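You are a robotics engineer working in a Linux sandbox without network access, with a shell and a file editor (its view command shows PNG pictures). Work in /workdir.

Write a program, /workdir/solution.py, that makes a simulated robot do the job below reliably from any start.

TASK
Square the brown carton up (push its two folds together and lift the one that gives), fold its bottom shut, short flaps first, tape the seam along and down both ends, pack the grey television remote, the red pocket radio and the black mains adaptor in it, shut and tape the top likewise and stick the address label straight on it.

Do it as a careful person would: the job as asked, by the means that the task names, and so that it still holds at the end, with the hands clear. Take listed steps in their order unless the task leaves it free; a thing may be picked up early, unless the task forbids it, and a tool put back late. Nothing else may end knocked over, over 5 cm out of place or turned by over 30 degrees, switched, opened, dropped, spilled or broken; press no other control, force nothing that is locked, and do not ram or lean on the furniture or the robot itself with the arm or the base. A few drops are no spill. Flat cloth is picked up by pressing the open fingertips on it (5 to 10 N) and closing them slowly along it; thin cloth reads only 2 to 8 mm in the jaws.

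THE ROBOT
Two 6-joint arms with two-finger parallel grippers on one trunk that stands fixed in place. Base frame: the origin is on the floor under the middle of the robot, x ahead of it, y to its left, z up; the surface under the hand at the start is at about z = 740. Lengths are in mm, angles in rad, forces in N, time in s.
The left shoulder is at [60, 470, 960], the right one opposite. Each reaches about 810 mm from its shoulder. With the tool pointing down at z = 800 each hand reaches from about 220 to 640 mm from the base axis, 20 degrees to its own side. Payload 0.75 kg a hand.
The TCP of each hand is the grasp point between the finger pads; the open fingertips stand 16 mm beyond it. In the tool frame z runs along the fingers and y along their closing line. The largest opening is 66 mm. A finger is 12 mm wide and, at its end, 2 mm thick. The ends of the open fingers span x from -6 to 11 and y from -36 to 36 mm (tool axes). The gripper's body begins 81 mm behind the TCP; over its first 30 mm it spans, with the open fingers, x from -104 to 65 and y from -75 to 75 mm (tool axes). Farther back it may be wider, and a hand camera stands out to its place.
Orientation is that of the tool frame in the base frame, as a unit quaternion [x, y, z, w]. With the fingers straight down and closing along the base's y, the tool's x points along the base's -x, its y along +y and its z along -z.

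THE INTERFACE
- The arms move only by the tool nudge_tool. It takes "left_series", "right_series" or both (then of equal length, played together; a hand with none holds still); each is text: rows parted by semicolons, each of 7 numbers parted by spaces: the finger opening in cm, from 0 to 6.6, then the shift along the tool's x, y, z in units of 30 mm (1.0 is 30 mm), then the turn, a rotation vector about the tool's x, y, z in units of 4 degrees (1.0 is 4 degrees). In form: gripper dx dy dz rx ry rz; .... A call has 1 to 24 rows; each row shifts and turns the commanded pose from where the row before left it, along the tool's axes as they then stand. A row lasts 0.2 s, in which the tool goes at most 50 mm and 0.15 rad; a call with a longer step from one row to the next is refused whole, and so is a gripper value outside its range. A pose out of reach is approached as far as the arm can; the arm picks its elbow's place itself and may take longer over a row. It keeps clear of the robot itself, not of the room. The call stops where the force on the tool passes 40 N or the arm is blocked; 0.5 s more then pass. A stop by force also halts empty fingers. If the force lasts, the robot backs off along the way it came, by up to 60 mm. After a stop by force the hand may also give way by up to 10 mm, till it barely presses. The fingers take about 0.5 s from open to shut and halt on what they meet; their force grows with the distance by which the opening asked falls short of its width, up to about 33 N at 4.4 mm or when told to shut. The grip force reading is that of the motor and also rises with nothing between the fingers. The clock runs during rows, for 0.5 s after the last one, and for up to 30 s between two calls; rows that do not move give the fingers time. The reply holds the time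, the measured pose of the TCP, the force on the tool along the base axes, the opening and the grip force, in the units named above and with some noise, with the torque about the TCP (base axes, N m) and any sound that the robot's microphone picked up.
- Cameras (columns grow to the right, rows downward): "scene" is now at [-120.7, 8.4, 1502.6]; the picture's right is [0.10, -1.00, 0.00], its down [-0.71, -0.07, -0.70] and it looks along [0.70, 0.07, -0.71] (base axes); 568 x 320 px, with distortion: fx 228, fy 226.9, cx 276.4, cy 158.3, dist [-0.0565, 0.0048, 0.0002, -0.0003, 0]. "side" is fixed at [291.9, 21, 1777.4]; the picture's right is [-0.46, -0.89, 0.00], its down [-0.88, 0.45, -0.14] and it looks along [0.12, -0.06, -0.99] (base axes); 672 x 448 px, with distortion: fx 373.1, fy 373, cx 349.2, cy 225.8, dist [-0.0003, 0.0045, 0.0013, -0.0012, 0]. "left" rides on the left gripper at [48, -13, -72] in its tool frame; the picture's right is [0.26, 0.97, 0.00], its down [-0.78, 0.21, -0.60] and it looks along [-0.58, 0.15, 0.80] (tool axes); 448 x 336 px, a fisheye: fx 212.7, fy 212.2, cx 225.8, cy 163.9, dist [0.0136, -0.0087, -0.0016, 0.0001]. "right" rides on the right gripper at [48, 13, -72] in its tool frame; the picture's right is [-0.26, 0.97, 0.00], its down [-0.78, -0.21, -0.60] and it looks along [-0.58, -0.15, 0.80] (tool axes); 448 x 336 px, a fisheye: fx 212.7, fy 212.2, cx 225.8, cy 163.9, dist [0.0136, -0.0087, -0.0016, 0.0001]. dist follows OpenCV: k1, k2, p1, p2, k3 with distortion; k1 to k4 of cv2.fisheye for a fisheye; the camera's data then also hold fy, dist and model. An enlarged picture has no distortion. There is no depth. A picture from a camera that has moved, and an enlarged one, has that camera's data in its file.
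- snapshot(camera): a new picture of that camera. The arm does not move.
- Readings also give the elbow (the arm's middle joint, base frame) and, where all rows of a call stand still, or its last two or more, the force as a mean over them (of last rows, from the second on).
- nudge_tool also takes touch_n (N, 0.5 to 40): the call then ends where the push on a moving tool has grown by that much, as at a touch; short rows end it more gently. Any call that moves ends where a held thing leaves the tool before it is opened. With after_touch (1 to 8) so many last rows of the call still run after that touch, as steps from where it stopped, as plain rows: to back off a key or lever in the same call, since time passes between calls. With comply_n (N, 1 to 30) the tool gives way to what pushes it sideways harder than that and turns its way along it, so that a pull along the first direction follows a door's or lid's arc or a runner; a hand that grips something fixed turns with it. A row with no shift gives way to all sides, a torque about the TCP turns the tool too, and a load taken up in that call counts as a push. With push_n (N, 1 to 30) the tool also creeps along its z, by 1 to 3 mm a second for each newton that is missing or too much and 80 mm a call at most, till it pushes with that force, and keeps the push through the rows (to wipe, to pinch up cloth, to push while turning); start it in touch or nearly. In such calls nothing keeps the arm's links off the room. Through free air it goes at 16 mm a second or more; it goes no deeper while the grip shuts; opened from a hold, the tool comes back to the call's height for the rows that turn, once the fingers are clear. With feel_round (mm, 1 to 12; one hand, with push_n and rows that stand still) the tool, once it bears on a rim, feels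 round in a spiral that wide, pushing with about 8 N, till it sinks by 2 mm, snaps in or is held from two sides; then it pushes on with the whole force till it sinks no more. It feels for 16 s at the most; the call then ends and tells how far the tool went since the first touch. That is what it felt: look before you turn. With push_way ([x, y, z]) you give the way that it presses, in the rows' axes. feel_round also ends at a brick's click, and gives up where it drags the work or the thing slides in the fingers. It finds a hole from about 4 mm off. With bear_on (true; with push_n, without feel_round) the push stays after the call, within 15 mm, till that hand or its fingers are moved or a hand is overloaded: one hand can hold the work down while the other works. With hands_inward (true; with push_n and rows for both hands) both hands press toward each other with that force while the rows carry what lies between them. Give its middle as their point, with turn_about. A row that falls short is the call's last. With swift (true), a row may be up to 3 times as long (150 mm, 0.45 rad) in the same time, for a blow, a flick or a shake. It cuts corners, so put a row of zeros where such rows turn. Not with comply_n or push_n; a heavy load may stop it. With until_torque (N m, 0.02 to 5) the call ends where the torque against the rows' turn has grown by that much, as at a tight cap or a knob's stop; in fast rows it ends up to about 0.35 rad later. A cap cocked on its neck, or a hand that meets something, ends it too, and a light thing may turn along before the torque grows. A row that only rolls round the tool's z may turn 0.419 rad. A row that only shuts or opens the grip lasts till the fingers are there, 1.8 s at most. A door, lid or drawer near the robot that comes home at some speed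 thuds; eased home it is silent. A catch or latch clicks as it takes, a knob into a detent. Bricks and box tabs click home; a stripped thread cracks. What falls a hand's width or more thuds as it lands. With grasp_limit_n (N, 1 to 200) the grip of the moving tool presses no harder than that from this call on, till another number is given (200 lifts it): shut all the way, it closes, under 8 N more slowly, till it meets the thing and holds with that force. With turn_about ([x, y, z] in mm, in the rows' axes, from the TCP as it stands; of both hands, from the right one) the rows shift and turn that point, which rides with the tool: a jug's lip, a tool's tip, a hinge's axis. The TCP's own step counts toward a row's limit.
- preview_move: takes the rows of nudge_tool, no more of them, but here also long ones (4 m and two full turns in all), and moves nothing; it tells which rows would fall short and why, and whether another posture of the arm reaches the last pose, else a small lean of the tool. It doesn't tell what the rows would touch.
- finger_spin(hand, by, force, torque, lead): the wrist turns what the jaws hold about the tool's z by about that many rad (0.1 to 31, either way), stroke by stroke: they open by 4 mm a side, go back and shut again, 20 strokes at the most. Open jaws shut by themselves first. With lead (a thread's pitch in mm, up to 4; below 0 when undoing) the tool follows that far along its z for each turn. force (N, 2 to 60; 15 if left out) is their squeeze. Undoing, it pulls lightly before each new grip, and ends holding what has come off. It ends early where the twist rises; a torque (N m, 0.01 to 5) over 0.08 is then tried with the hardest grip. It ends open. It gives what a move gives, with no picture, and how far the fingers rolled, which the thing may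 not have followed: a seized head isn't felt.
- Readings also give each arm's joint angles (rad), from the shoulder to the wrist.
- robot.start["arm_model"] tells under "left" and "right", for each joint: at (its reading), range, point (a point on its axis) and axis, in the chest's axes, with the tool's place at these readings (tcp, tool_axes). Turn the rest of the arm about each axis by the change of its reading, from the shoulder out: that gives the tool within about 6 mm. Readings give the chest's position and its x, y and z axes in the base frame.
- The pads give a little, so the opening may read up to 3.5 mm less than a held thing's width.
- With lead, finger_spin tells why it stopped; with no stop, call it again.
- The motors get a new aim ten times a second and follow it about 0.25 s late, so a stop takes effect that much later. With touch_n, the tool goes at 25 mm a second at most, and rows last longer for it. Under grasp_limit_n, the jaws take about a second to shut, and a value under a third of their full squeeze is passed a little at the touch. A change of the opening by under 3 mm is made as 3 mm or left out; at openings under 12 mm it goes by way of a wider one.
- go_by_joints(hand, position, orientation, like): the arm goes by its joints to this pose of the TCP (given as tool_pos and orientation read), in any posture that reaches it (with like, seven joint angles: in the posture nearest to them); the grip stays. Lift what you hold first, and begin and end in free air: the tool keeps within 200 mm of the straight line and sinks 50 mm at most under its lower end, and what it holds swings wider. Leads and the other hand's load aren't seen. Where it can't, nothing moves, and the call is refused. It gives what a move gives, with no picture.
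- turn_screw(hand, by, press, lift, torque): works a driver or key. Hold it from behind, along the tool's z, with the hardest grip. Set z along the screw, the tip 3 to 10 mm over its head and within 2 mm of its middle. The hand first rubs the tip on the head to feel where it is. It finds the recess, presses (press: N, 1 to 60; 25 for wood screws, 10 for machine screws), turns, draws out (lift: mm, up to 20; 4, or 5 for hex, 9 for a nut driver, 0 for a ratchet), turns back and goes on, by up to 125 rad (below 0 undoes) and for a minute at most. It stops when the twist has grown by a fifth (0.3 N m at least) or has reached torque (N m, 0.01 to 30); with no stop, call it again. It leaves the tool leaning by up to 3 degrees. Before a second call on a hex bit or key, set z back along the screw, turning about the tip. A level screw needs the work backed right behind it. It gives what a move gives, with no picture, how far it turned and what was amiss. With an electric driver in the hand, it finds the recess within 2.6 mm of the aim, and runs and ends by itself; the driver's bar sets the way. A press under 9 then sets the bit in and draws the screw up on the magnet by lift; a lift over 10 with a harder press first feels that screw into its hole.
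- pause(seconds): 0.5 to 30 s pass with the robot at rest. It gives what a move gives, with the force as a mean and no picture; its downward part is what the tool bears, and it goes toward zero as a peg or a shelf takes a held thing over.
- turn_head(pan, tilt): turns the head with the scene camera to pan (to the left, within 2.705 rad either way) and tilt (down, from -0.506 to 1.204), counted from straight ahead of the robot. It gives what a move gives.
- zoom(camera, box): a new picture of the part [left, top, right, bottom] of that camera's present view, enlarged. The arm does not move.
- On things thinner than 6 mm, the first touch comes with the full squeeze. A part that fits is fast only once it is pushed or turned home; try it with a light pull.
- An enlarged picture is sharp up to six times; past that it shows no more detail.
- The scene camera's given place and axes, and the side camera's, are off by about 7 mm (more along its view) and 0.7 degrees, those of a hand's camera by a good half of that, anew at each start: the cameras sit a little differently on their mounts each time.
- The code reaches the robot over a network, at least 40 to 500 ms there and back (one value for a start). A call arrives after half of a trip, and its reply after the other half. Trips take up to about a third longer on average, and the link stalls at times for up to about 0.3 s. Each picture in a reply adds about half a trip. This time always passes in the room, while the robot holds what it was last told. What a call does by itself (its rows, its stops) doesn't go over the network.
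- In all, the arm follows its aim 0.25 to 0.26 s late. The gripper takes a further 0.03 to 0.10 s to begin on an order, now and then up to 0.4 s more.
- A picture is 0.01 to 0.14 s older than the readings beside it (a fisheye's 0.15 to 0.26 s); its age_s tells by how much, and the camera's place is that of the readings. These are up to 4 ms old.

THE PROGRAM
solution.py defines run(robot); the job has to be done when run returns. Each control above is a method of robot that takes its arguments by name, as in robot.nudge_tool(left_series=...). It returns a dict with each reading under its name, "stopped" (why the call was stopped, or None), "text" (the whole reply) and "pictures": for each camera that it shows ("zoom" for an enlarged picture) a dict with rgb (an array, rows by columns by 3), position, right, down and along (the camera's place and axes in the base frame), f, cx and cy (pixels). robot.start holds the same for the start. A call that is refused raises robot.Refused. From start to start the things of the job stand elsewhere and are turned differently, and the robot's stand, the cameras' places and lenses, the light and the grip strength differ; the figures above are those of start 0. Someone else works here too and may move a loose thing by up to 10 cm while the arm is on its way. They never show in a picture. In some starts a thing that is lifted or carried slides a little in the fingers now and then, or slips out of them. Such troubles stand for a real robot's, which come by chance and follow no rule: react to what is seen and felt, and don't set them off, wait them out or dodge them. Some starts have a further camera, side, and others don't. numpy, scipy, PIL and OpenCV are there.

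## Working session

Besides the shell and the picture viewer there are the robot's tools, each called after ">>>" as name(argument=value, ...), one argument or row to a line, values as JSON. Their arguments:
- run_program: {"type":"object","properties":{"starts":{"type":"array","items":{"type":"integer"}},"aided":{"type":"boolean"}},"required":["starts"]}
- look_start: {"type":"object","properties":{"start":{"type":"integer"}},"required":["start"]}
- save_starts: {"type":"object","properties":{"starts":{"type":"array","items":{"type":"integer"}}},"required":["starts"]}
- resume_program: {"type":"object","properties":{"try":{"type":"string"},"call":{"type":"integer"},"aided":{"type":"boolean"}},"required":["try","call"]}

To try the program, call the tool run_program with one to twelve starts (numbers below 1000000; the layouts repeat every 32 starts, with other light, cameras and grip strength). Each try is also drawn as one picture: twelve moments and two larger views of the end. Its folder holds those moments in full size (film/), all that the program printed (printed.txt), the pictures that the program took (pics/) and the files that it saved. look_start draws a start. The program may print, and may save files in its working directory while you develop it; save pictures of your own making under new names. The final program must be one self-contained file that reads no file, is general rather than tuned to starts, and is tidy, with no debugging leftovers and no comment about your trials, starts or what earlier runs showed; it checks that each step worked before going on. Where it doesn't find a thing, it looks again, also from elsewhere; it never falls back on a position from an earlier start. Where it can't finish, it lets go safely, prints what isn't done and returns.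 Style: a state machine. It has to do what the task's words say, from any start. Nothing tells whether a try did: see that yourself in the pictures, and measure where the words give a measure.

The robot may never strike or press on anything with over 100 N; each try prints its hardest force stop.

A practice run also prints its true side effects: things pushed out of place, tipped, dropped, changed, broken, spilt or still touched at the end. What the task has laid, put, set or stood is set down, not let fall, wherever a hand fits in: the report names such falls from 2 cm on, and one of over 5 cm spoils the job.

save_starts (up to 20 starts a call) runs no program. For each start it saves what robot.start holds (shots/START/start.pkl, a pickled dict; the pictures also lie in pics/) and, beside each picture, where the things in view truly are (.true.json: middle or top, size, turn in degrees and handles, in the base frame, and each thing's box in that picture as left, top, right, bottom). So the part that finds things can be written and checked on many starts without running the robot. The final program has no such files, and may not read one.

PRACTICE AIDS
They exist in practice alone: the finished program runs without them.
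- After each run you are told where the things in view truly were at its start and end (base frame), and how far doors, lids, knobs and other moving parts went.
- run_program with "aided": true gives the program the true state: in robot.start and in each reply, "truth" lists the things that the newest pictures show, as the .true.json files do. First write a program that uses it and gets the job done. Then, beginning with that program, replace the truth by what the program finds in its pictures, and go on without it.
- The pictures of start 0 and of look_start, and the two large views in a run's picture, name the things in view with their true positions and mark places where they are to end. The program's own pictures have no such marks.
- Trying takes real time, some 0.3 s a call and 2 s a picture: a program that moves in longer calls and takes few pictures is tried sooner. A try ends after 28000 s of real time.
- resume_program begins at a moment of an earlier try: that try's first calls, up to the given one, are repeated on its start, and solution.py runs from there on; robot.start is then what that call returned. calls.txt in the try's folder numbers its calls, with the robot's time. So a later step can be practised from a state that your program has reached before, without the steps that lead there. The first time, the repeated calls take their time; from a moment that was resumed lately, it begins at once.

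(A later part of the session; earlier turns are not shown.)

```bash
cd /workdir && cat src/c_vision.py
```

```text
# ---------------------------------------------------------------- pictures

class View:
    """A picture and its camera: a fisheye, or a pinhole for an enlarged picture."""

    def __init__(self, picture, camera, joints=None):
        self.rgb, self.camera, self.joints = np.asarray(picture['rgb']), camera, joints
        self.focal = np.array([picture['f'], picture.get('fy', picture['f'])])
        self.centre = np.array([picture['cx'], picture['cy']])
        self.bulge = np.r_[picture['dist'][::-1], 1] if picture.get('model') == 'fisheye' else None
        self.given = np.array(picture['position'], float), np.array([picture[k] for k in ('right', 'down', 'along')], float).T
        self.position, self.axes = self.given
        self.slopes, self.shades = {}, {}

    def correct(self, errors):
        """Puts the camera where it truly was, given its shift, its turn and, on a hand, the joints' offsets."""
        error = errors[self.camera]
        position, axes = self.given
        turn = Rotation.from_rotvec(error[3:6]).as_matrix()
        if self.joints is None:
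            self.position, self.axes = position + error[:3], turn @ axes
        else:
            (p0, a0), (p1, a1) = forward(self.camera, self.joints), forward(self.camera, self.joints + error[6:])
            self.position, self.axes = p1 + a1 @ (a0.T @ (position - p0) + error[:3]), a1 @ turn @ a0.T @ axes
        return self

    def pixels(self, points):
        seen = (points - self.position) @ self.axes
        if self.bulge is None:
            return seen[..., :2] / seen[..., 2:] * self.focal + self.centre
        off = np.linalg.norm(seen[..., :2], axis=-1, keepdims=True) + 1e-9
        angle = np.arctan2(off, seen[..., 2:])
        return seen[..., :2] / off * angle * np.polyval(self.bulge, angle**2) * self.focal + self.centre

    def rays(self, pixels):
        """Unit directions in the camera's own axes."""
        flat = (pixels - self.centre) / self.focal
        off = np.linalg.norm(flat, axis=1, keepdims=True) + 1e-9
        angle = np.arctan(off) if self.bulge is None else off
        for _ in range(0 if self.bulge is None else 8):
            angle = off / np.polyval(self.bulge, angle**2)
        return np.c_[flat / off * np.sin(angle), np.cos(angle)]

    def shade(self, name, points):
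        """From 0 to 1, how clearly the picture shows that shade at the points. What is out of view counts as middling."""
        if not self.shades:
            red, green, blue = np.moveaxis(cv2.GaussianBlur(self.rgb, (0, 0), 0.8) + np.float32(5), 2, 0)
            dark = np.interp(np.maximum(red, blue), (95, 135), (1, 0))
            orange = np.interp(blue / green, (0.47, 0.6), (1, 0)) * np.interp(green / red, (0.75, 0.83), (1, 0))
            shades = dict(dark=dark, orange=orange, red=np.interp(green / red, (0.53, 0.66), (1, 0)) * (1 - orange),
                          pale=np.interp(blue / red, (0.7, 0.84), (0, 1)) * (1 - dark))
            shades['wood'] = 1 - np.max(list(shades.values()), 0)
            self.shades = {shade: np.pad(image[1:-1, 1:-1], 1, constant_values=0.7) for shade, image in shades.items()}
        return self.sample(self.shades[name], points)

    def sample(self, image, points):
        spot = np.clip(self.pixels(points) + 0.5, 0, np.array(image.shape[1::-1]) - 1).astype(int)
        return image[spot[..., 1], spot[..., 0]]

    def taped(self, box, spots):
        """The share of spots (along, up) on the carton's middle line that are redder than the card beside them, or shine."""
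        image = np.log(cv2.GaussianBlur(self.rgb, (0, 0), 0.8) + 5.0)
        middle, beside = (np.array([self.sample(image, box.grid([along], acrosses, up)).mean(0) for along, up in spots])
                          for acrosses in ((-13, -7, 7, 13), (-44, -38, 38, 44)))
        red, green, _ = (middle - beside).T
        return np.mean((red - green > 0.07) | ((red - green > 0.005) & (red > 0.05)))

    def edges(self, pieces, blur):
        """From 0 to 1, how clearly an edge runs along each straight piece, given by its two ends."""
        if blur not in self.slopes:
            fine = cv2.resize(np.log(self.rgb.astype(np.float32) + 25), None, fx=2, fy=2, interpolation=cv2.INTER_CUBIC)
            fine = cv2.GaussianBlur(fine, (0, 0), 2 * blur)
            slope = np.stack(np.gradient(fine, axis=(1, 0)), 2) * 5 * np.hypot(blur, 0.8)
            self.slopes[blur] = np.pad(slope[1:-1, 1:-1], ((1, 1), (1, 1), (0, 0), (0, 0)))
        slope = self.slopes[blur]
        ends = (2 * self.pixels(pieces) + 1).astype(np.float32)
        run = ends[..., 1, :] - ends[..., 0, :]
        mean = 0
        for part in 0.1, 0.3, 0.5, 0.7, 0.9:
            spot = np.clip((ends[..., 0, :] + part * run).astype(int), 0, np.array(slope.shape[1::-1]) - 1)
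            mean = mean + slope[spot[..., 1], spot[..., 0]] / 5
        run = (run / (np.linalg.norm(run, axis=-1, keepdims=True) + 1e-6))[..., None]
        across = np.linalg.norm(mean[..., 0, :] * run[..., 1, :] - mean[..., 1, :] * run[..., 0, :], axis=-1)
        along = np.linalg.norm((mean * run).sum(-2), axis=-1)
        strength = np.maximum(0, across - along)
        return np.where(abs(mean).any((-1, -2)), strength / (strength + 0.15), 0.4)


class Views:
    """Several pictures, taken as one."""

    def __init__(self, *views):
        self.views = views

    def edges(self, pieces, blur):
        return np.mean([view.edges(pieces, blur) for view in self.views], 0)


# ---------------------------------------------------------------- self-calibration

HAND_ERROR = np.r_[4, 4, 4, np.array([0.5, 0.5, 0.5, 1.2, 0.5, 0.7, 3, 3, 3]) * DEG]
USUAL_ERROR = np.r_[HAND_ERROR, HAND_ERROR, 7, 7, 7, np.full(3, 0.7 * DEG)]


def matches(views):
    """Rows of two views' numbers and the rays along which they see the same detail."""
    sift, features, found = cv2.SIFT_create(1200, contrastThreshold=0.02), [], []
    for view in views:
        points, looks = sift.detectAndCompute(cv2.cvtColor(view.rgb, cv2.COLOR_RGB2GRAY), None)
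        require(len(points) > 1, 'the %s camera shows nothing' % view.camera)
        pixels = np.array([point.pt for point in points]) - 0.25
        features.append((pixels, np.sqrt(looks / looks.sum(1, keepdims=True)), view.rays(pixels)))
    for i, j in itertools.combinations(range(len(views)), 2):
        (pixels_a, looks_a, rays_a), (pixels_b, looks_b, rays_b) = features[i], features[j]
        base = views[j].position - views[i].position
        if np.linalg.norm(base) < 20:
            continue
        alike = looks_a @ looks_b.T
        two = np.argpartition(-alike, 1, 1)[:, :2]
        apart, partner = np.sqrt(2 - 2 * np.take_along_axis(alike, two, 1).clip(max=1)), two[:, 0]
        sure = (apart[:, 0] < 0.75 * apart[:, 1]) & (alike.argmax(0)[partner] == np.arange(len(alike)))
        if views[i].camera == views[j].camera:
            sure &= np.linalg.norm(pixels_a - pixels_b[partner], axis=1) > 4
        rays_a, rays_b = rays_a[sure], rays_b[partner[sure]]
        a, b = rays_a @ views[i].axes.T, rays_b @ views[j].axes.T
        cos = (a * b).sum(1)
        depth = np.array([a @ base - cos * (b @ base), cos * (a @ base) - b @ base]) / (1 - cos**2 + 1e-9)
        gap = np.linalg.norm(depth[0, :, None] * a - depth[1, :, None] * b - base, axis=1)
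        meet = (depth.min(0) > 120) & (depth.max(0) < 1500) & (gap < 15 + 0.14 * depth.min(0))
        found.append(np.c_[np.tile([i, j], (meet.sum(), 1)), rays_a[meet], rays_b[meet]])
    return np.vstack(found)


def camera_errors(views):
    """The errors of joints and camera mounts with which the rays meet best, and how many pairs then do."""
    pairs = matches(views)
    i, j = pairs[:, :2].T.astype(int)

    def errors(x):
        return dict(zip(HANDS + ('scene',), np.split(x * USUAL_ERROR, (12, 24))))

    def misses(x):
        for view in views:
            view.correct(errors(x))
        places, axes = np.array([view.position for view in views]), np.array([view.axes for view in views])
        a, b = np.einsum('nij,nj->ni', axes[i], pairs[:, 2:5]), np.einsum('nij,nj->ni', axes[j], pairs[:, 5:])
        base = places[j] - places[i]
        return 212 * (np.cross(a, b) * base).sum(1) / np.sqrt((np.cross(base, a)**2 + np.cross(base, b)**2).sum(1))

    x = np.zeros(len(USUAL_ERROR))
    for scale in np.repeat([10, 4, 1.5, 0.6], 3):
        miss = misses(x)
        weight = 0.25 / (scale**2 + miss**2)
        change = np.stack([(misses(x + step) - miss) * 1000 for step in np.eye(len(x)) / 1000], 1)
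        x = x - np.linalg.solve(change.T @ (change * weight[:, None]) + np.eye(len(x)), change.T @ (weight * miss) + x)
    return errors(x), (abs(misses(x)) < 1).sum()


# ---------------------------------------------------------------- shapes

def line(*corners, piece=35):
    """The straight pieces of a line through the corners."""
    pieces = []
    for a, b in zip(corners, corners[1:]):
        points = np.linspace(a, b, max(1, round(np.linalg.norm(np.subtract(a, b)) / piece)) + 1)
        pieces += zip(points, points[1:])
    return np.array(pieces)


def rectangle(length, width, up, middle=(0, 0), piece=30):
    corners = (1, 1), (1, -1), (-1, -1), (-1, 1), (1, 1)
    return line(*[(middle[0] + length * a / 2, middle[1] + width * b / 2, up) for a, b in corners], piece=piece)


def circle(radius, up):
    return line(*[radius * heading(angle) + up * Z for angle in range(0, 361, 30)])


def spots(*outlines):
    return np.concatenate(outlines).mean(1)


class Shape:
    """How a thing looks: straight pieces of its edges, and spots by the shades that they have."""

    def __init__(self, *edges, **shades):
        self.edges, self.shades = np.concatenate(edges), shades
        self.per_mm = 1 / DEG / np.linalg.norm(self.edges[..., :2], axis=-1).max()

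    def match(self, view, poses, blur=None):
        """From 0 to 1, how well the picture shows the thing at each pose: x, y, z and yaw. No blur leaves out the edges."""
        if len(poses) > 2000:
            return np.concatenate([self.match(view, some, blur) for some in np.array_split(poses, len(poses) // 1000)])
        scores = [view.shade(name, placed(points, poses)).mean(1) for name, points in self.shades.items()]
        scores = [np.mean(scores, 0)] if scores else []
        if blur:
            scores.append(view.edges(placed(self.edges, poses), blur).mean(1))
        return np.mean(scores, 0)

    def fits(self, view, guess, reach, turn):
        """The places within reach and turn of the guess where the picture shows the thing best."""
        stages = [(12, None), (4.5, 2)] if self.shades else [(5.5, 2)]
        stages += [(1.4, 1.2), (0.4, 0.7)]
        step, blur = stages[0]
        poses = nearby(np.r_[guess.origin, guess.yaw], reach, step, turn, step * self.per_mm)
        scores, fits = self.match(view, poses, blur), []
        apart = 1.6 * step * np.array([1, 1, 1, self.per_mm])
        for _ in range(5):
            pose = poses[scores.argmax()]
            scores[(abs(poses - pose) < apart).all(1)] = 0
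            for step, blur in stages[1:]:
                close = nearby(pose, 3.1 * step, step, min(turn, 3.1 * step * self.per_mm), step * self.per_mm)
                fine = self.match(view, close, blur)
                pose = close[fine.argmax()]
            fits.append(Place(pose[:3], pose[3], score=fine.max()))
        return fits

    def locate(self, view, guess, reach, turn):
        return best(self.fits(view, guess, reach, turn))


def best(places):
    return max(places, key=lambda place: place.score)


def placed(points, poses):
    poses = poses.reshape((-1,) + (1,) * (points.ndim - 1) + (4,))
    cos, sin = cosd(poses[..., 3]), sind(poses[..., 3])
    along, across, up = np.moveaxis(points, -1, 0)
    return np.stack([along * cos - across * sin, along * sin + across * cos, up + 0 * cos], -1) + poses[..., :3]


def nearby(pose, reach, step, turn, turn_step):
    shifts, turns = (size * np.arange(-(most // size), most // size + 1) for most, size in ((reach, step), (turn, turn_step)))
    return pose + np.stack(np.meshgrid(shifts, shifts, [0], turns), -1).reshape(-1, 4)


def item_shape(name, **shades):
    length, width, height = ITEMS[name]
    foot = line((-length / 2, -width / 2, 0), (-length / 2, width / 2, 0), piece=20)
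    around = spots(rectangle(length + 24, width + 24, height / 2))
    return Shape(rectangle(length, width, height, piece=22), foot, wood=around, **shades)


SHAPES = {
    'remote': item_shape('remote', pale=spots(rectangle(140, 34, 20))),
    'radio': item_shape('radio', red=spots(rectangle(68, 48, 28, (-14, 0), 15)), pale=spots(rectangle(12, 32, 28, (37, 0), 12))),
    'adaptor': item_shape('adaptor', dark=spots(rectangle(68, 41, 30, piece=15)), pale=spots(rectangle(26, 18, 30, piece=12))),
    'label': Shape(rectangle(114, 76, 0, piece=20), pale=spots(rectangle(104, 66, 0)), dark=spots(rectangle(134, 96, 0))),
    'gun': Shape(circle(55, 25), circle(38, 25), rectangle(124, 21, 15, (-121, -25)), orange=spots(circle(47, 25)),
                 red=spots(circle(25, 25), line((-70, -25, 10), (-180, -25, 10), piece=10))),
    'stuck label': Shape(rectangle(114, 76, 0, piece=20), pale=spots(rectangle(104, 66, 0))),
    'roller': Shape(line((45, 24, 30), (0, 24, 12), (-8, 24, -9), (-8, -24, -9), (0, -24, 12), (45, -24, 30), piece=16),
                    orange=spots(line((-11, 21, -4), (-11, -21, -4), piece=6), line((30, 21, 24), (30, -21, 24), piece=6))),
    'flat carton': Shape(rectangle(243, 373, 10), *[line((46 * end, 36.5, 12), (121 * end, 36.5, 12)) for end in (-1, 1)]),
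}


def fit_tube(view, guess, reach):
    """The lying tube: the place under its upper face, and how far it leans to the left."""
    def shape(lean):
        top = 2 * HALF_WIDE * cosd(lean)
        down = np.array([0, -2 * HALF_WIDE * sind(lean), -top])
        left, right, far = np.array([[-121.5, HALF_LONG, top], [-121.5, -HALF_LONG, top], [121.5, HALF_LONG, top]])
        return Shape(rectangle(243, 2 * HALF_LONG, top), line(far, far + down, left + down, left), line(left + down, right + down, right))

    fits = []
    for top in Shape(rectangle(243, 2 * HALF_LONG, 155)).fits(view, guess, reach, 20)[:3]:
        for lean in range(-32, 33, 4):
            poses = nearby(np.r_[top.origin, top.yaw], 2 + lean**2 / 40, 1.9, 0.7, 0.6)
            scores = shape(lean).match(view, poses, 1.2)
            pose = poses[scores.argmax()]
            fits.append(Place(pose[:3], pose[3], score=scores.max(), lean=lean))
    return best(fits)


def near_wall(height):
    return line(*[(0, HALF_WIDE * side, -height * low) for side, low in ((1, 0), (1, 1), (-1, 1), (-1, 0), (1, 0))])


def right_wall(height):
    return line((0, -HALF_WIDE, -height), (2 * HALF_LONG, -HALF_WIDE, -height), (2 * HALF_LONG, -HALF_WIDE, 0), piece=45)


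def fit_shut_box(view, guess, reach):
    """The carton with its upper flaps shut, given by the middle of its rim."""
    lid = rectangle(220, 156, CARD, piece=55), *[line((-110, side, CARD), (110, side, CARD), piece=45) for side in (-1.3, 1.3)]
    walls = [wall(guess.origin[2] - TABLE) - HALF_LONG * X for wall in (near_wall, right_wall)]
    return Shape(*walls, *lid).locate(view, guess, reach, min(25, reach / 3))


def fit_open_box(view, guess, reach, flaps):
    """The open carton, given by the middle of its rim, with the angles of its flaps: near, far, left and right."""
    rim = guess.origin[2]
    wall = near_wall(rim - TABLE)
    short, long = (line((-half, 0), (-half, length), (half, length), (half, 0)) for half, length in ((74, 79), (111, FLAP)))
    parts = np.repeat(np.eye(5), [len(wall), len(short), len(short), len(long), len(long)], 0)

    def match(values, blur):
        """Rows of the near wall's x, y and yaw, the long walls' yaw and four flap angles give a score for each part."""
        x, y, wall_yaw, yaw, *angles = values.T[..., None, None]
        local = [np.moveaxis(wall, -1, 0)]
        for side, angle in zip((-1, 1), angles[:2]):
            local.append((HALF_LONG + side * (112 - short[..., 1] * sind(angle)), short[..., 0], short[..., 1] * cosd(angle) - 4))
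        for side, angle in zip((1, -1), angles[2:]):
            local.append((HALF_LONG + long[..., 0], side * (77 - long[..., 1] * sind(angle)), long[..., 1] * cosd(angle) + 2))
        pieces = [np.stack(np.broadcast_arrays(x + along * cosd(yaw) - across * sind(wall_yaw),
                                               y + along * sind(yaw) + across * cosd(wall_yaw), rim + up), -1)
                  for along, across, up in local]
        return view.edges(np.concatenate(pieces, 1), blur) @ parts / len(parts)

    fits = []
    for near in Shape(wall).fits(view, Place(guess.at(-HALF_LONG), guess.yaw), reach, 25):
        values = np.r_[near.origin[:2], near.yaw, near.yaw, flaps]
        for blur, step, shears, turns in (2, 2, 8, 11), (1.2, 0.8, 4, 4), (1.2, 2, 0, 48), (0.8, 0.4, 3, 3):
            shear, turn = np.meshgrid(np.arange(-shears, shears + 1) * step, np.arange(-turns, turns + 1) * step, indexing='ij')
            trials = values + shear[..., None] * np.eye(8)[3] + turn[..., None] * (np.arange(8) > 3)
            unlikely = 0.03 * (abs(trials[..., 4:] - flaps) > 25) + (abs(trials[..., 4:] - 35) > 75)
            scores = match(trials.reshape(-1, 8), blur).reshape(*shear.shape, 5)[..., 1:] - unlikely
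            row = scores.max(1).sum(1).argmax()
            values[3:] = trials[row, 0, 3], *trials[row, scores[row].argmax(0), np.arange(4, 8)]
            trials = np.tile(values, (125, 1))
            trials[:, :3] = nearby(np.insert(values[:3], 2, 0), 1.1 * step, step / 2, 1.1 * step, step / 2)[:, [0, 1, 3]]
            scores = match(trials, blur).sum(1)
            values = trials[scores.argmax()]
        x, y, _, yaw = values[:4]
        fits.append(Place([x, y, rim] + HALF_LONG * heading(yaw), yaw, score=scores.max(), flaps=values[4:]))
    return best(fits)
```

```bash
cd /workdir && sed -n 1,400p src/e_job.py
```

```text
# ---------------------------------------------------------------- the job

# The state to go on from after a trouble, where it is not the same one.
RESUME = {'square': 'find_carton', 'arrange': 'find_carton', 'stand': 'find_carton', 'fold_long': 'check_tape', 'tape': 'check_tape',
          'return_gun': 'check_tape', 'turn_over': 'find_side', 'stick_label': 'check_label', 'press_label': 'check_label'}
STEPS = 'carton squared', 'bottom shut and taped', 'things packed', 'top shut and taped', 'label stuck on'


class Job:
    """The state machine. Each state is a method that does one step, checks it and names the next state."""

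    def __init__(self, robot):
        self.arms = Arms(robot)
        self.eyes = Eyes(self.arms)
        self.state = 'survey'
        self.steps_done = 0
        self.setbacks = collections.Counter()
        self.upright = False
        self.flaps = [0, 0, 0, 0]
        self.packed = []
        self.skew = self.tilt = 0
        self.site = self.box = self.gun = self.carried = self.put_back = None

    def run(self):
        for _ in range(150):
            if self.state == 'done':
                return
            self.step()
        self.give_up()

    def step(self):
        try:
            self.state = getattr(self, self.state)()
        except Trouble as trouble:
            print('%s: %s' % (self.state, trouble))
            self.setbacks[self.state, self.upright] += 1
            if self.setbacks[self.state, self.upright] > (6 if self.state == 'pack' else 3):
                self.state = self.give_up()
            else:
                self.let_go(('right',) if self.state == 'take_gun' else HANDS)
                self.state = RESUME.get(self.state, self.state)

    def give_up(self):
        self.let_go(HANDS)
        print('Not done: ' + ', '.join(STEPS[self.steps_done:]))
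        return 'done'

    def let_go(self, hands):
        """Sets down what is held, and takes the hands up and out of the way."""
        arms = self.arms
        actions = [self.put_back] if arms.held else []
        for hand in hands:
            actions += [functools.partial(self.withdraw, hand), functools.partial(arms.park, hand)]
        for action in actions:
            try:
                action()
            except Trouble as trouble:
                print('letting go: %s' % trouble)
            arms.held = None

    def withdraw(self, hand):
        arms = self.arms
        if not arms.parked(hand):
            arms.grip(hand, min(66, arms.width(hand) + 14))
            self.rise(hand, 1020 - arms.tip(hand)[2])

    def rise(self, hand, by):
        """Goes up, and as far towards the shoulder as the arm's reach asks."""
        p, axes = self.arms.target(hand)
        inward = unit(at_height(SHOULDER[hand] - p, 0))
        for back in range(0, 200, 10):
            if reaches(hand, [(p + max(by, 0) * Z + back * inward, axes)]):
                return self.arms.shift(hand, max(by, 0) * Z + back * inward)

    # ------------------------------------------------------------ setting the carton up

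    def survey(self):
        self.eyes.calibrate()
        self.eyes.find('label')
        return 'arrange'

    def item_outlines(self):
        return np.concatenate([self.eyes.find(name).outline(*size[:2]) for name, size in ITEMS.items()])

    def choose_site(self, leftmost):
        """Where the carton is to stand: before the label feeder and clear of the things that go into it."""
        site = Place([np.clip(self.eyes.seen['label'].origin[0] - 254, 350, 405), leftmost, TABLE], -10)
        room = site.local(self.item_outlines())[:, 1].min() - HALF_WIDE - 22
        self.site = Place(site.origin + min(0, room) * Y, site.yaw)

    @staticmethod
    def backing(flat, across, up, tilt):
        """The left hand's pose beside the flat carton's left fold."""
        return by_tip(flat.at(0, HALF_FLAT + across, up), leaning(-flat.v, tilt, -flat.u))

    def arrange(self):
        """Slides the flat carton to where both hands have room and reach at its folds."""
        flat, items, label = self.eyes.find('flat carton'), self.item_outlines(), self.eyes.seen['label']
        gun = self.eyes.find('gun')
        others = np.concatenate([Place(label.at(26), label.yaw).outline(130, 125), Place(gun.at(-120, -25), gun.yaw).outline(130, 30),
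                                 gun.origin + circle(55, 0)[:, 0]])

        def room(place):
            """How much more room there is than the hands and the opening carton need."""
            left, right = (Place(place.at(0, side * HALF_FLAT), place.yaw) for side in (1, -1))
            return min(left.distance(items, 50, 80) - 2, right.distance(others, 20, 70) - 5, place.distance(items, 243, 373) - 22,
                       place.distance(others, 243, 373) - 8, place.origin[0] - max(label.origin[0] - 264, 365))

        def tilts(place, spare):
            return [tilt for tilt in (14, 18, 22, 26, 30)
                    if reaches('left', [self.backing(place, 12, up, tilt) for up in (-2, 60)], spare)]

        if room(flat) > -2 * self.setbacks['slides'] and tilts(flat, 4) and abs(flat.yaw) < 16:
            self.tilt = tilts(flat, 4)[0]
            return 'square'
        self.setbacks['slides'] += 1
        require(self.setbacks['slides'] < 7, 'the flat carton does not go where there is room')
        places = [Place(flat.origin + [x, y, 0], yaw)
                  for x in range(-130, 41, 10) for y in range(-90, 91, 10) for yaw in range(-12, 13, 4)]
        costs = [60 * max(0, 10 - room(place)) + np.linalg.norm(place.origin - flat.origin) + 2 * abs(place.yaw - flat.yaw)
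                 for place in places]
        nearest = [(costs[i], places[i]) for i in np.argsort(costs)[:300]]
        goal = min(nearest, key=lambda option: option[0] + 5 * min(tilts(option[1], 14), default=200))[1]
        if np.linalg.norm(goal.origin - flat.origin) + 2 * abs(goal.yaw - flat.yaw) < 12 and tilts(flat, 4):
            self.tilt = tilts(flat, 4)[0]
            return 'square'
        self.slide(flat, goal)
        self.eyes.seen['flat carton'] = goal
        return 'arrange'

    def slide(self, flat, goal):
        """Presses the fingertips on the flat carton and rubs it to and fro, for it turns only while it slides."""
        arms, legs = self.arms, 1 + int(abs(goal.yaw - flat.yaw) / 2)
        way = [Place(flat.origin + (goal.origin - flat.origin) * k / legs + 11 * (-1)**k * X, flat.yaw + (goal.yaw - flat.yaw) * k / legs)
               for k in range(1, legs)]

        def on(place, up):
            return by_tip(place.at(0, -20, up), leaning(place.u, 0, place.v))

        arms.fly({'right': on(flat, 90)}, {'right': 66})
        arms.go('right', on(flat, 25))
        arms.creep({'right': [on(flat, 7)]})
        arms.press({'right': -12 * Z})
        arms.go('right', *[on(place, arms.tip('right')[2] - TABLE) for place in way + [goal]], speed=50, steady=True)
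        arms.shift('right', 90 * Z)
        arms.park('right')

    def square(self):
        """The left hand backs one fold. The right pushes the other, lifts it and leads it over, past upright."""
        arms, flat = self.arms, self.eyes.seen['flat carton']
        pusher = leaning(flat.v, 11, flat.v)

        def left(across, up, tilt=0):
            return self.backing(flat, across, up, max(tilt, self.tilt))

        def right(across, up):
            return by_tip(flat.at(0, across + 3 - HALF_FLAT, up), pusher)

        def arc(angle, up=0):
            return right((160.5 if angle < 70 else 163.5) - 140 * cosd(angle), 140.5 * sind(angle) + up)

        arms.fly({'left': left(12, 60), 'right': right(-2, 60)}, {'left': 40, 'right': 21})
        moved = self.eyes.shifted('flat carton', 8, 0.35)
        require(not moved, 'the flat carton has been moved')
        arms.move({'left': [left(12, 12)], 'right': [right(-2, 16)]}, speed=80)
        arms.creep({'left': [left(12, -2)], 'right': [right(-2, 3)]})
        arms.go('right', right(22, 3), right(30, 10), right(30, 31), right(32, 41), speed=40, steady=True)
        rise = ((25, 20, 0), (40, 28, 1), (55, 34, 3), (68, 38, 8), (78, 42, 16), (88, 46, 24), (96, 48, 28))
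        arms.move({'right': [arc(angle) for angle, _, _ in rise],
                   'left': [left(12 - 0.15 * up, 2 + up, tilt) for _, tilt, up in rise]}, speed=70)
        arms.go('right', arc(96, -5))
        arms.go('left', left(82, 80, 48), left(150, 180, 35))
        arms.go('right', *[arc(angle) for angle in (100, 110, 120, 130)], speed=70)
        arms.call('pause', seconds=7)
        arms.go('right', *[arc(angle, 8) for angle in (120, 110, 100, 90, 80)], speed=60)
        arms.shift('right', 100 * Z - 10 * flat.v)
        arms.park()
        return 'stand'

    def find_carton(self):
        """Sees whether the carton lies flat, lies open or stands."""
        flat = self.eyes.seen.get('flat carton', Place([450, -220, TABLE], 0))
        view = self.eyes.look(flat.at(up=60), 700)
        scores = {'arrange': SHAPES['flat carton'].locate(view, flat, 120, 30).score + 0.05,
                  'stand': fit_tube(view, Place(flat.at(0, 75), flat.yaw), 120).score}
        if self.site:
            scores['fold_short'] = fit_open_box(view, self.on_site(), 120, self.flaps).score
        return max(scores, key=scores.get)

    def stand(self):
        """Takes the lying tube by its upper bottom flap and stands it on its top flaps."""
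        arms, flat = self.arms, self.eyes.seen['flat carton']
        tube = self.eyes.search('opened carton', fit_tube, Place(flat.at(0, 75), flat.yaw), 480, 0.55)
        require(abs(tube.lean) < 20, 'the carton is not square')
        self.steps_done = 1
        self.choose_site(-175)
        pivot, goal = tube.at(121), self.site.at(0, HALF_WIDE)

        def pose(part, tip, back=0):
            axes = rot(Z, tube.yaw + (self.site.yaw - 90 - tube.yaw) * part) @ rot(Y, tip)
            p = pivot + (goal - pivot) * min(1, 1.5 * part) + axes @ [-211 - back, 0, 155.3]
            return p, axes @ frame(rot(Y, 15 - tip / 6) @ X, -Z)

        def raised(pose, by):
            return pose[0] + by * Z, pose[1]

        arms.fly({'right': raised(pose(0, 0, 70), 120)}, {'right': 50})
        arms.go('right', pose(0, 0, 70))
        arms.creep({'right': [pose(0, 0)]}, speed=90)
        arms.grip('right', 0)
        arms.go('right', *[raised(pose(*step), 8) for step in ((0, 15), (0.15, 30), (0.4, 45), (0.65, 58), (0.85, 68), (1, 76))])
        arms.go('right', pose(1, 83))
        arms.creep({'right': [pose(1, 90)]})
        arms.grip('right', 40)
        arms.shift('right', 90 * Z)
        arms.park('right')
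        self.box = self.on_site()
        self.find_box()
        return 'fold_short'

    # ------------------------------------------------------------ folding

    def on_site(self):
        """The middle of the rim, at the height of the upper long flaps' hinges, of a carton on its site."""
        return Place(self.site.at(up=WALL + (CARD if self.upright else FLAP)), self.site.yaw)

    def find_box(self, shut=False):
        guess = self.box or self.on_site()
        if shut:
            self.box = self.eyes.search('shut carton', fit_shut_box, guess, 420, 0.3, (24, 110), self.eyes.look_twice)
        else:
            self.box = self.eyes.search('open carton', lambda *where: fit_open_box(*where, self.flaps), guess, 440, 0.55)
        return self.box

    def fold_short(self):
        for which, end in enumerate((-1, 1)):
            for _ in range(3):
                box = self.find_box()
                if box.flaps[which] > 80:
                    break
                self.crease_short(box, end)
                self.arms.park('right')
                self.flaps[which] = 86
            else:
                require(self.find_box().flaps[which] > 72, 'a short flap does not stay down')
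        if not self.upright:
            self.recentre()
        return 'fold_long'

    def recentre(self):
        """Takes a carton that has strayed by its right long flap and drags it back to its site."""
        arms, box = self.arms, self.box
        if np.linalg.norm(box.origin - self.on_site().origin) < 16 and abs(box.yaw - self.site.yaw) < 7:
            return

        def on_flap(place, up):
            return by_tip(place.at(0, 55 * sind(box.flaps[3]) - 77, up), leaning(place.u, 0, place.v))

        arms.fly({'right': on_flap(box, 115)}, {'right': 44})
        arms.creep({'right': [on_flap(box, 52)]})
        arms.grip('right', 0)
        arms.go('right', on_flap(self.on_site(), 52), speed=50, spin=15, steady=True)
        arms.grip('right', 40)
        arms.shift('right', 70 * Z)
        arms.park('right')
        self.box = self.on_site()
        self.find_box()

    def crease_short(self, box, end):
        """Turns a short flap in by pinching it, lays it flat and then overbends it, so that it stays down."""
        arms, out = self.arms, end * box.u
        lean = 0.12 if end > 0 else 0
        hinge = box.at(110 * end, 8 + 70 * lean, -4.5)

        def axes(tilt):
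            return frame(out * sind(tilt) - Z * cosd(tilt) + lean * box.v, -box.u)

        def on_flap(angle, radius, tilt, opening, up=0):
            face = hinge + radius * (Z * cosd(angle) - out * sind(angle)) + CARD * (out * cosd(angle) + Z * sind(angle))
            return by_tip(face - opening / 2 * (out * cosd(tilt) + Z * sind(tilt)) + up * Z, axes(tilt))

        def over(inward, up):
            return by_tip(hinge - inward * out + up * Z, axes(0))

        def creep(*poses):
            arms.creep({'right': poses})

        arms.fly({'right': over(0, 100)}, {'right': 50})
        creep(over(-2, 54))
        arms.grip('right', 0)
        creep(*[on_flap(angle, 54, angle, CARD, -1) for angle in (8, 16, 25)])
        creep(*[on_flap(angle, 54, angle, CARD, -2) for angle in (33, 42, 52)])
        for opening, angle, radius, tilt in (16, 64, 50, 46), (34, 77, 46, 20), (45, 88, 44, 0):
            arms.grip('right', opening)
            creep(on_flap(angle, radius, tilt, opening))
        creep(on_flap(105, 43, 0, 45))
        arms.go('right', over(60, 30), over(45, 80), over(10, 80), grip=52)
        arms.go('right', over(10, 10), speed=90)
        creep(over(9, -23))
        arms.grip('right', 21)
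        arms.call('pause', seconds=18)
        arms.grip('right', 44)
        arms.go('right', over(14, 100))

    def beside_flap(self, box, hand, angle, off=0.0, radius=55):
        """The pose with a fingertip on the outer face of a long flap, or off it."""
        side = 1 if hand == 'left' else -1
        tip = box.at(0, side * (75 - radius * sind(angle) + (9.5 + off) * cosd(angle)), radius * cosd(angle) + CARD * sind(angle))
        if hand == 'right':
            return by_tip(tip, leaning(box.v, 35, box.u))
        axes = self.holder(box)
        return by_tip(tip + 30 * axes[:, 1] - 20 * box.u, axes)

    @staticmethod
    def stretch(box):
        """By how many degrees more the left hand has to lean to reach a carton that stands far from it."""
        return np.clip((np.linalg.norm((box.origin - SHOULDER['left'])[:2]) - 735) / 2.5, 0, 11)

    def holder(self, box):
        """The left hand's axes for work on the carton's lid."""
        towards = heading(box.yaw - 55)
        return leaning(towards, 40 + self.stretch(box), np.cross(Z, towards))

    def fold_long(self):
        """Both hands fold the long flaps at once. The left then holds them down, a finger on each."""
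        arms, box = self.arms, self.box

        def both(*steps):
            return {h: [self.beside_flap(box, h, *step) for step in steps] for h in HANDS}

        first = -40 if self.upright else 0
        clear = {h: poses[0] for h, poses in both((first, 35)).items()}
        arms.fly({h: (p + 50 * Z, axes) for h, (p, axes) in clear.items()}, {'left': 60, 'right': 50})
        arms.move(both((first, 35), (first, 12)))
        self.flaps[2:] = 50, 50
        for angle in range(first + 20, 81, 20):
            arms.creep(both((angle - 10,), (angle,)), speed=70)
        arms.creep({'left': [self.beside_flap(box, 'left', 82)], 'right': [self.beside_flap(box, 'right', 94)]})
        arms.creep({'left': [by_tip(box.at(-70, 0, 12), self.holder(box))]})
        arms.creep({'left': [by_tip(box.at(-70, 0, 5), self.holder(box))]})
        arms.press({'left': -14 * Z})
        require(arms.tip('left')[2] < box.origin[2] + 22, 'the long flaps do not go down')
        arms.shift('right', 60 * Z - 40 * box.v)
        arms.park('right')
        return 'take_gun'

    # ------------------------------------------------------------ taping

    def gun_way(self):
        """Tool poses from the gun lying in its place to the gun hanging nose down just over the table."""
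        poses, lying = [], self.gun.at(*ROLL_TO_ROLLER)
        for part in np.linspace(0, 1, 13):
            axes = rot(Z, self.gun.yaw + (-95 - self.gun.yaw) * part) @ rot(Y, 90 * part)
            roller = lying + (np.array([self.site.origin[0] + 55, min(-440, self.box.origin[1] - 240), 0]) - lying) * part
            height = TABLE + 30 * cosd(90 * part) + ROLLER * sind(90 * part) + 25 * max(0, part - 0.6)
            poses.append((at_height(roller, height) + axes @ GUN_GRIP, axes @ GUN_TO_TOOL))
        return poses

    def take_gun(self):
        arms = self.arms
        self.find_box(shut=True)
        self.gun = self.eyes.find('gun')
        p, axes = self.gun_way()[0]
        arms.fly({'right': (p + 90 * Z, axes)}, {'right': 66})
        arms.shift('right', -30 * Z)
        self.gun = self.eyes.confirm('gun', 'right')
        way = self.gun_way()
        arms.go('right', (way[0][0] + 30 * Z, way[0][1]))
        arms.creep({'right': [way[0]]})
        arms.grip('right', 0, rows=4)
        self.check_hold('right', 'gun', HANDLE)
        arms.held, self.put_back = 'gun', self.return_gun
        arms.go('right', *way[1:])
        arms.shift('right', 220 * Z)
        self.check_hold('right', 'gun', HANDLE)
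        return 'tape'

    def check_hold(self, hand, name, width):
        if abs(self.arms.width(hand) + 1.5 - width) > 7:
            self.arms.held = None
            raise Trouble('the %s is not in the jaws' % name)

    def tape(self):
        """Rolls the tape up the far end, along the seam and down the near end, and cuts it there."""
        gun = Gun(self.arms, Place(self.box.at(up=CARD), self.box.yaw))
        for _ in range(2):
            self.arms.go('right', *[gun.pose(OUT + 28, 80, 5)] * 2)
            require(self.sight_roller(gun), 'the roller is not to be seen')
        self.tape_far_end(gun)
        self.sight_roller(gun)
        self.tape_seam(gun)
        self.tape_near_end(gun)
        return 'return_gun'

    def sight_roller(self, gun):
        """Sees how far the gun has turned in the jaws."""
        reckoned = Place(gun.roller(), gun.lid.yaw)
        seen = SHAPES['roller'].locate(self.eyes.look(reckoned.origin, 240), reckoned, 37, 0)
```

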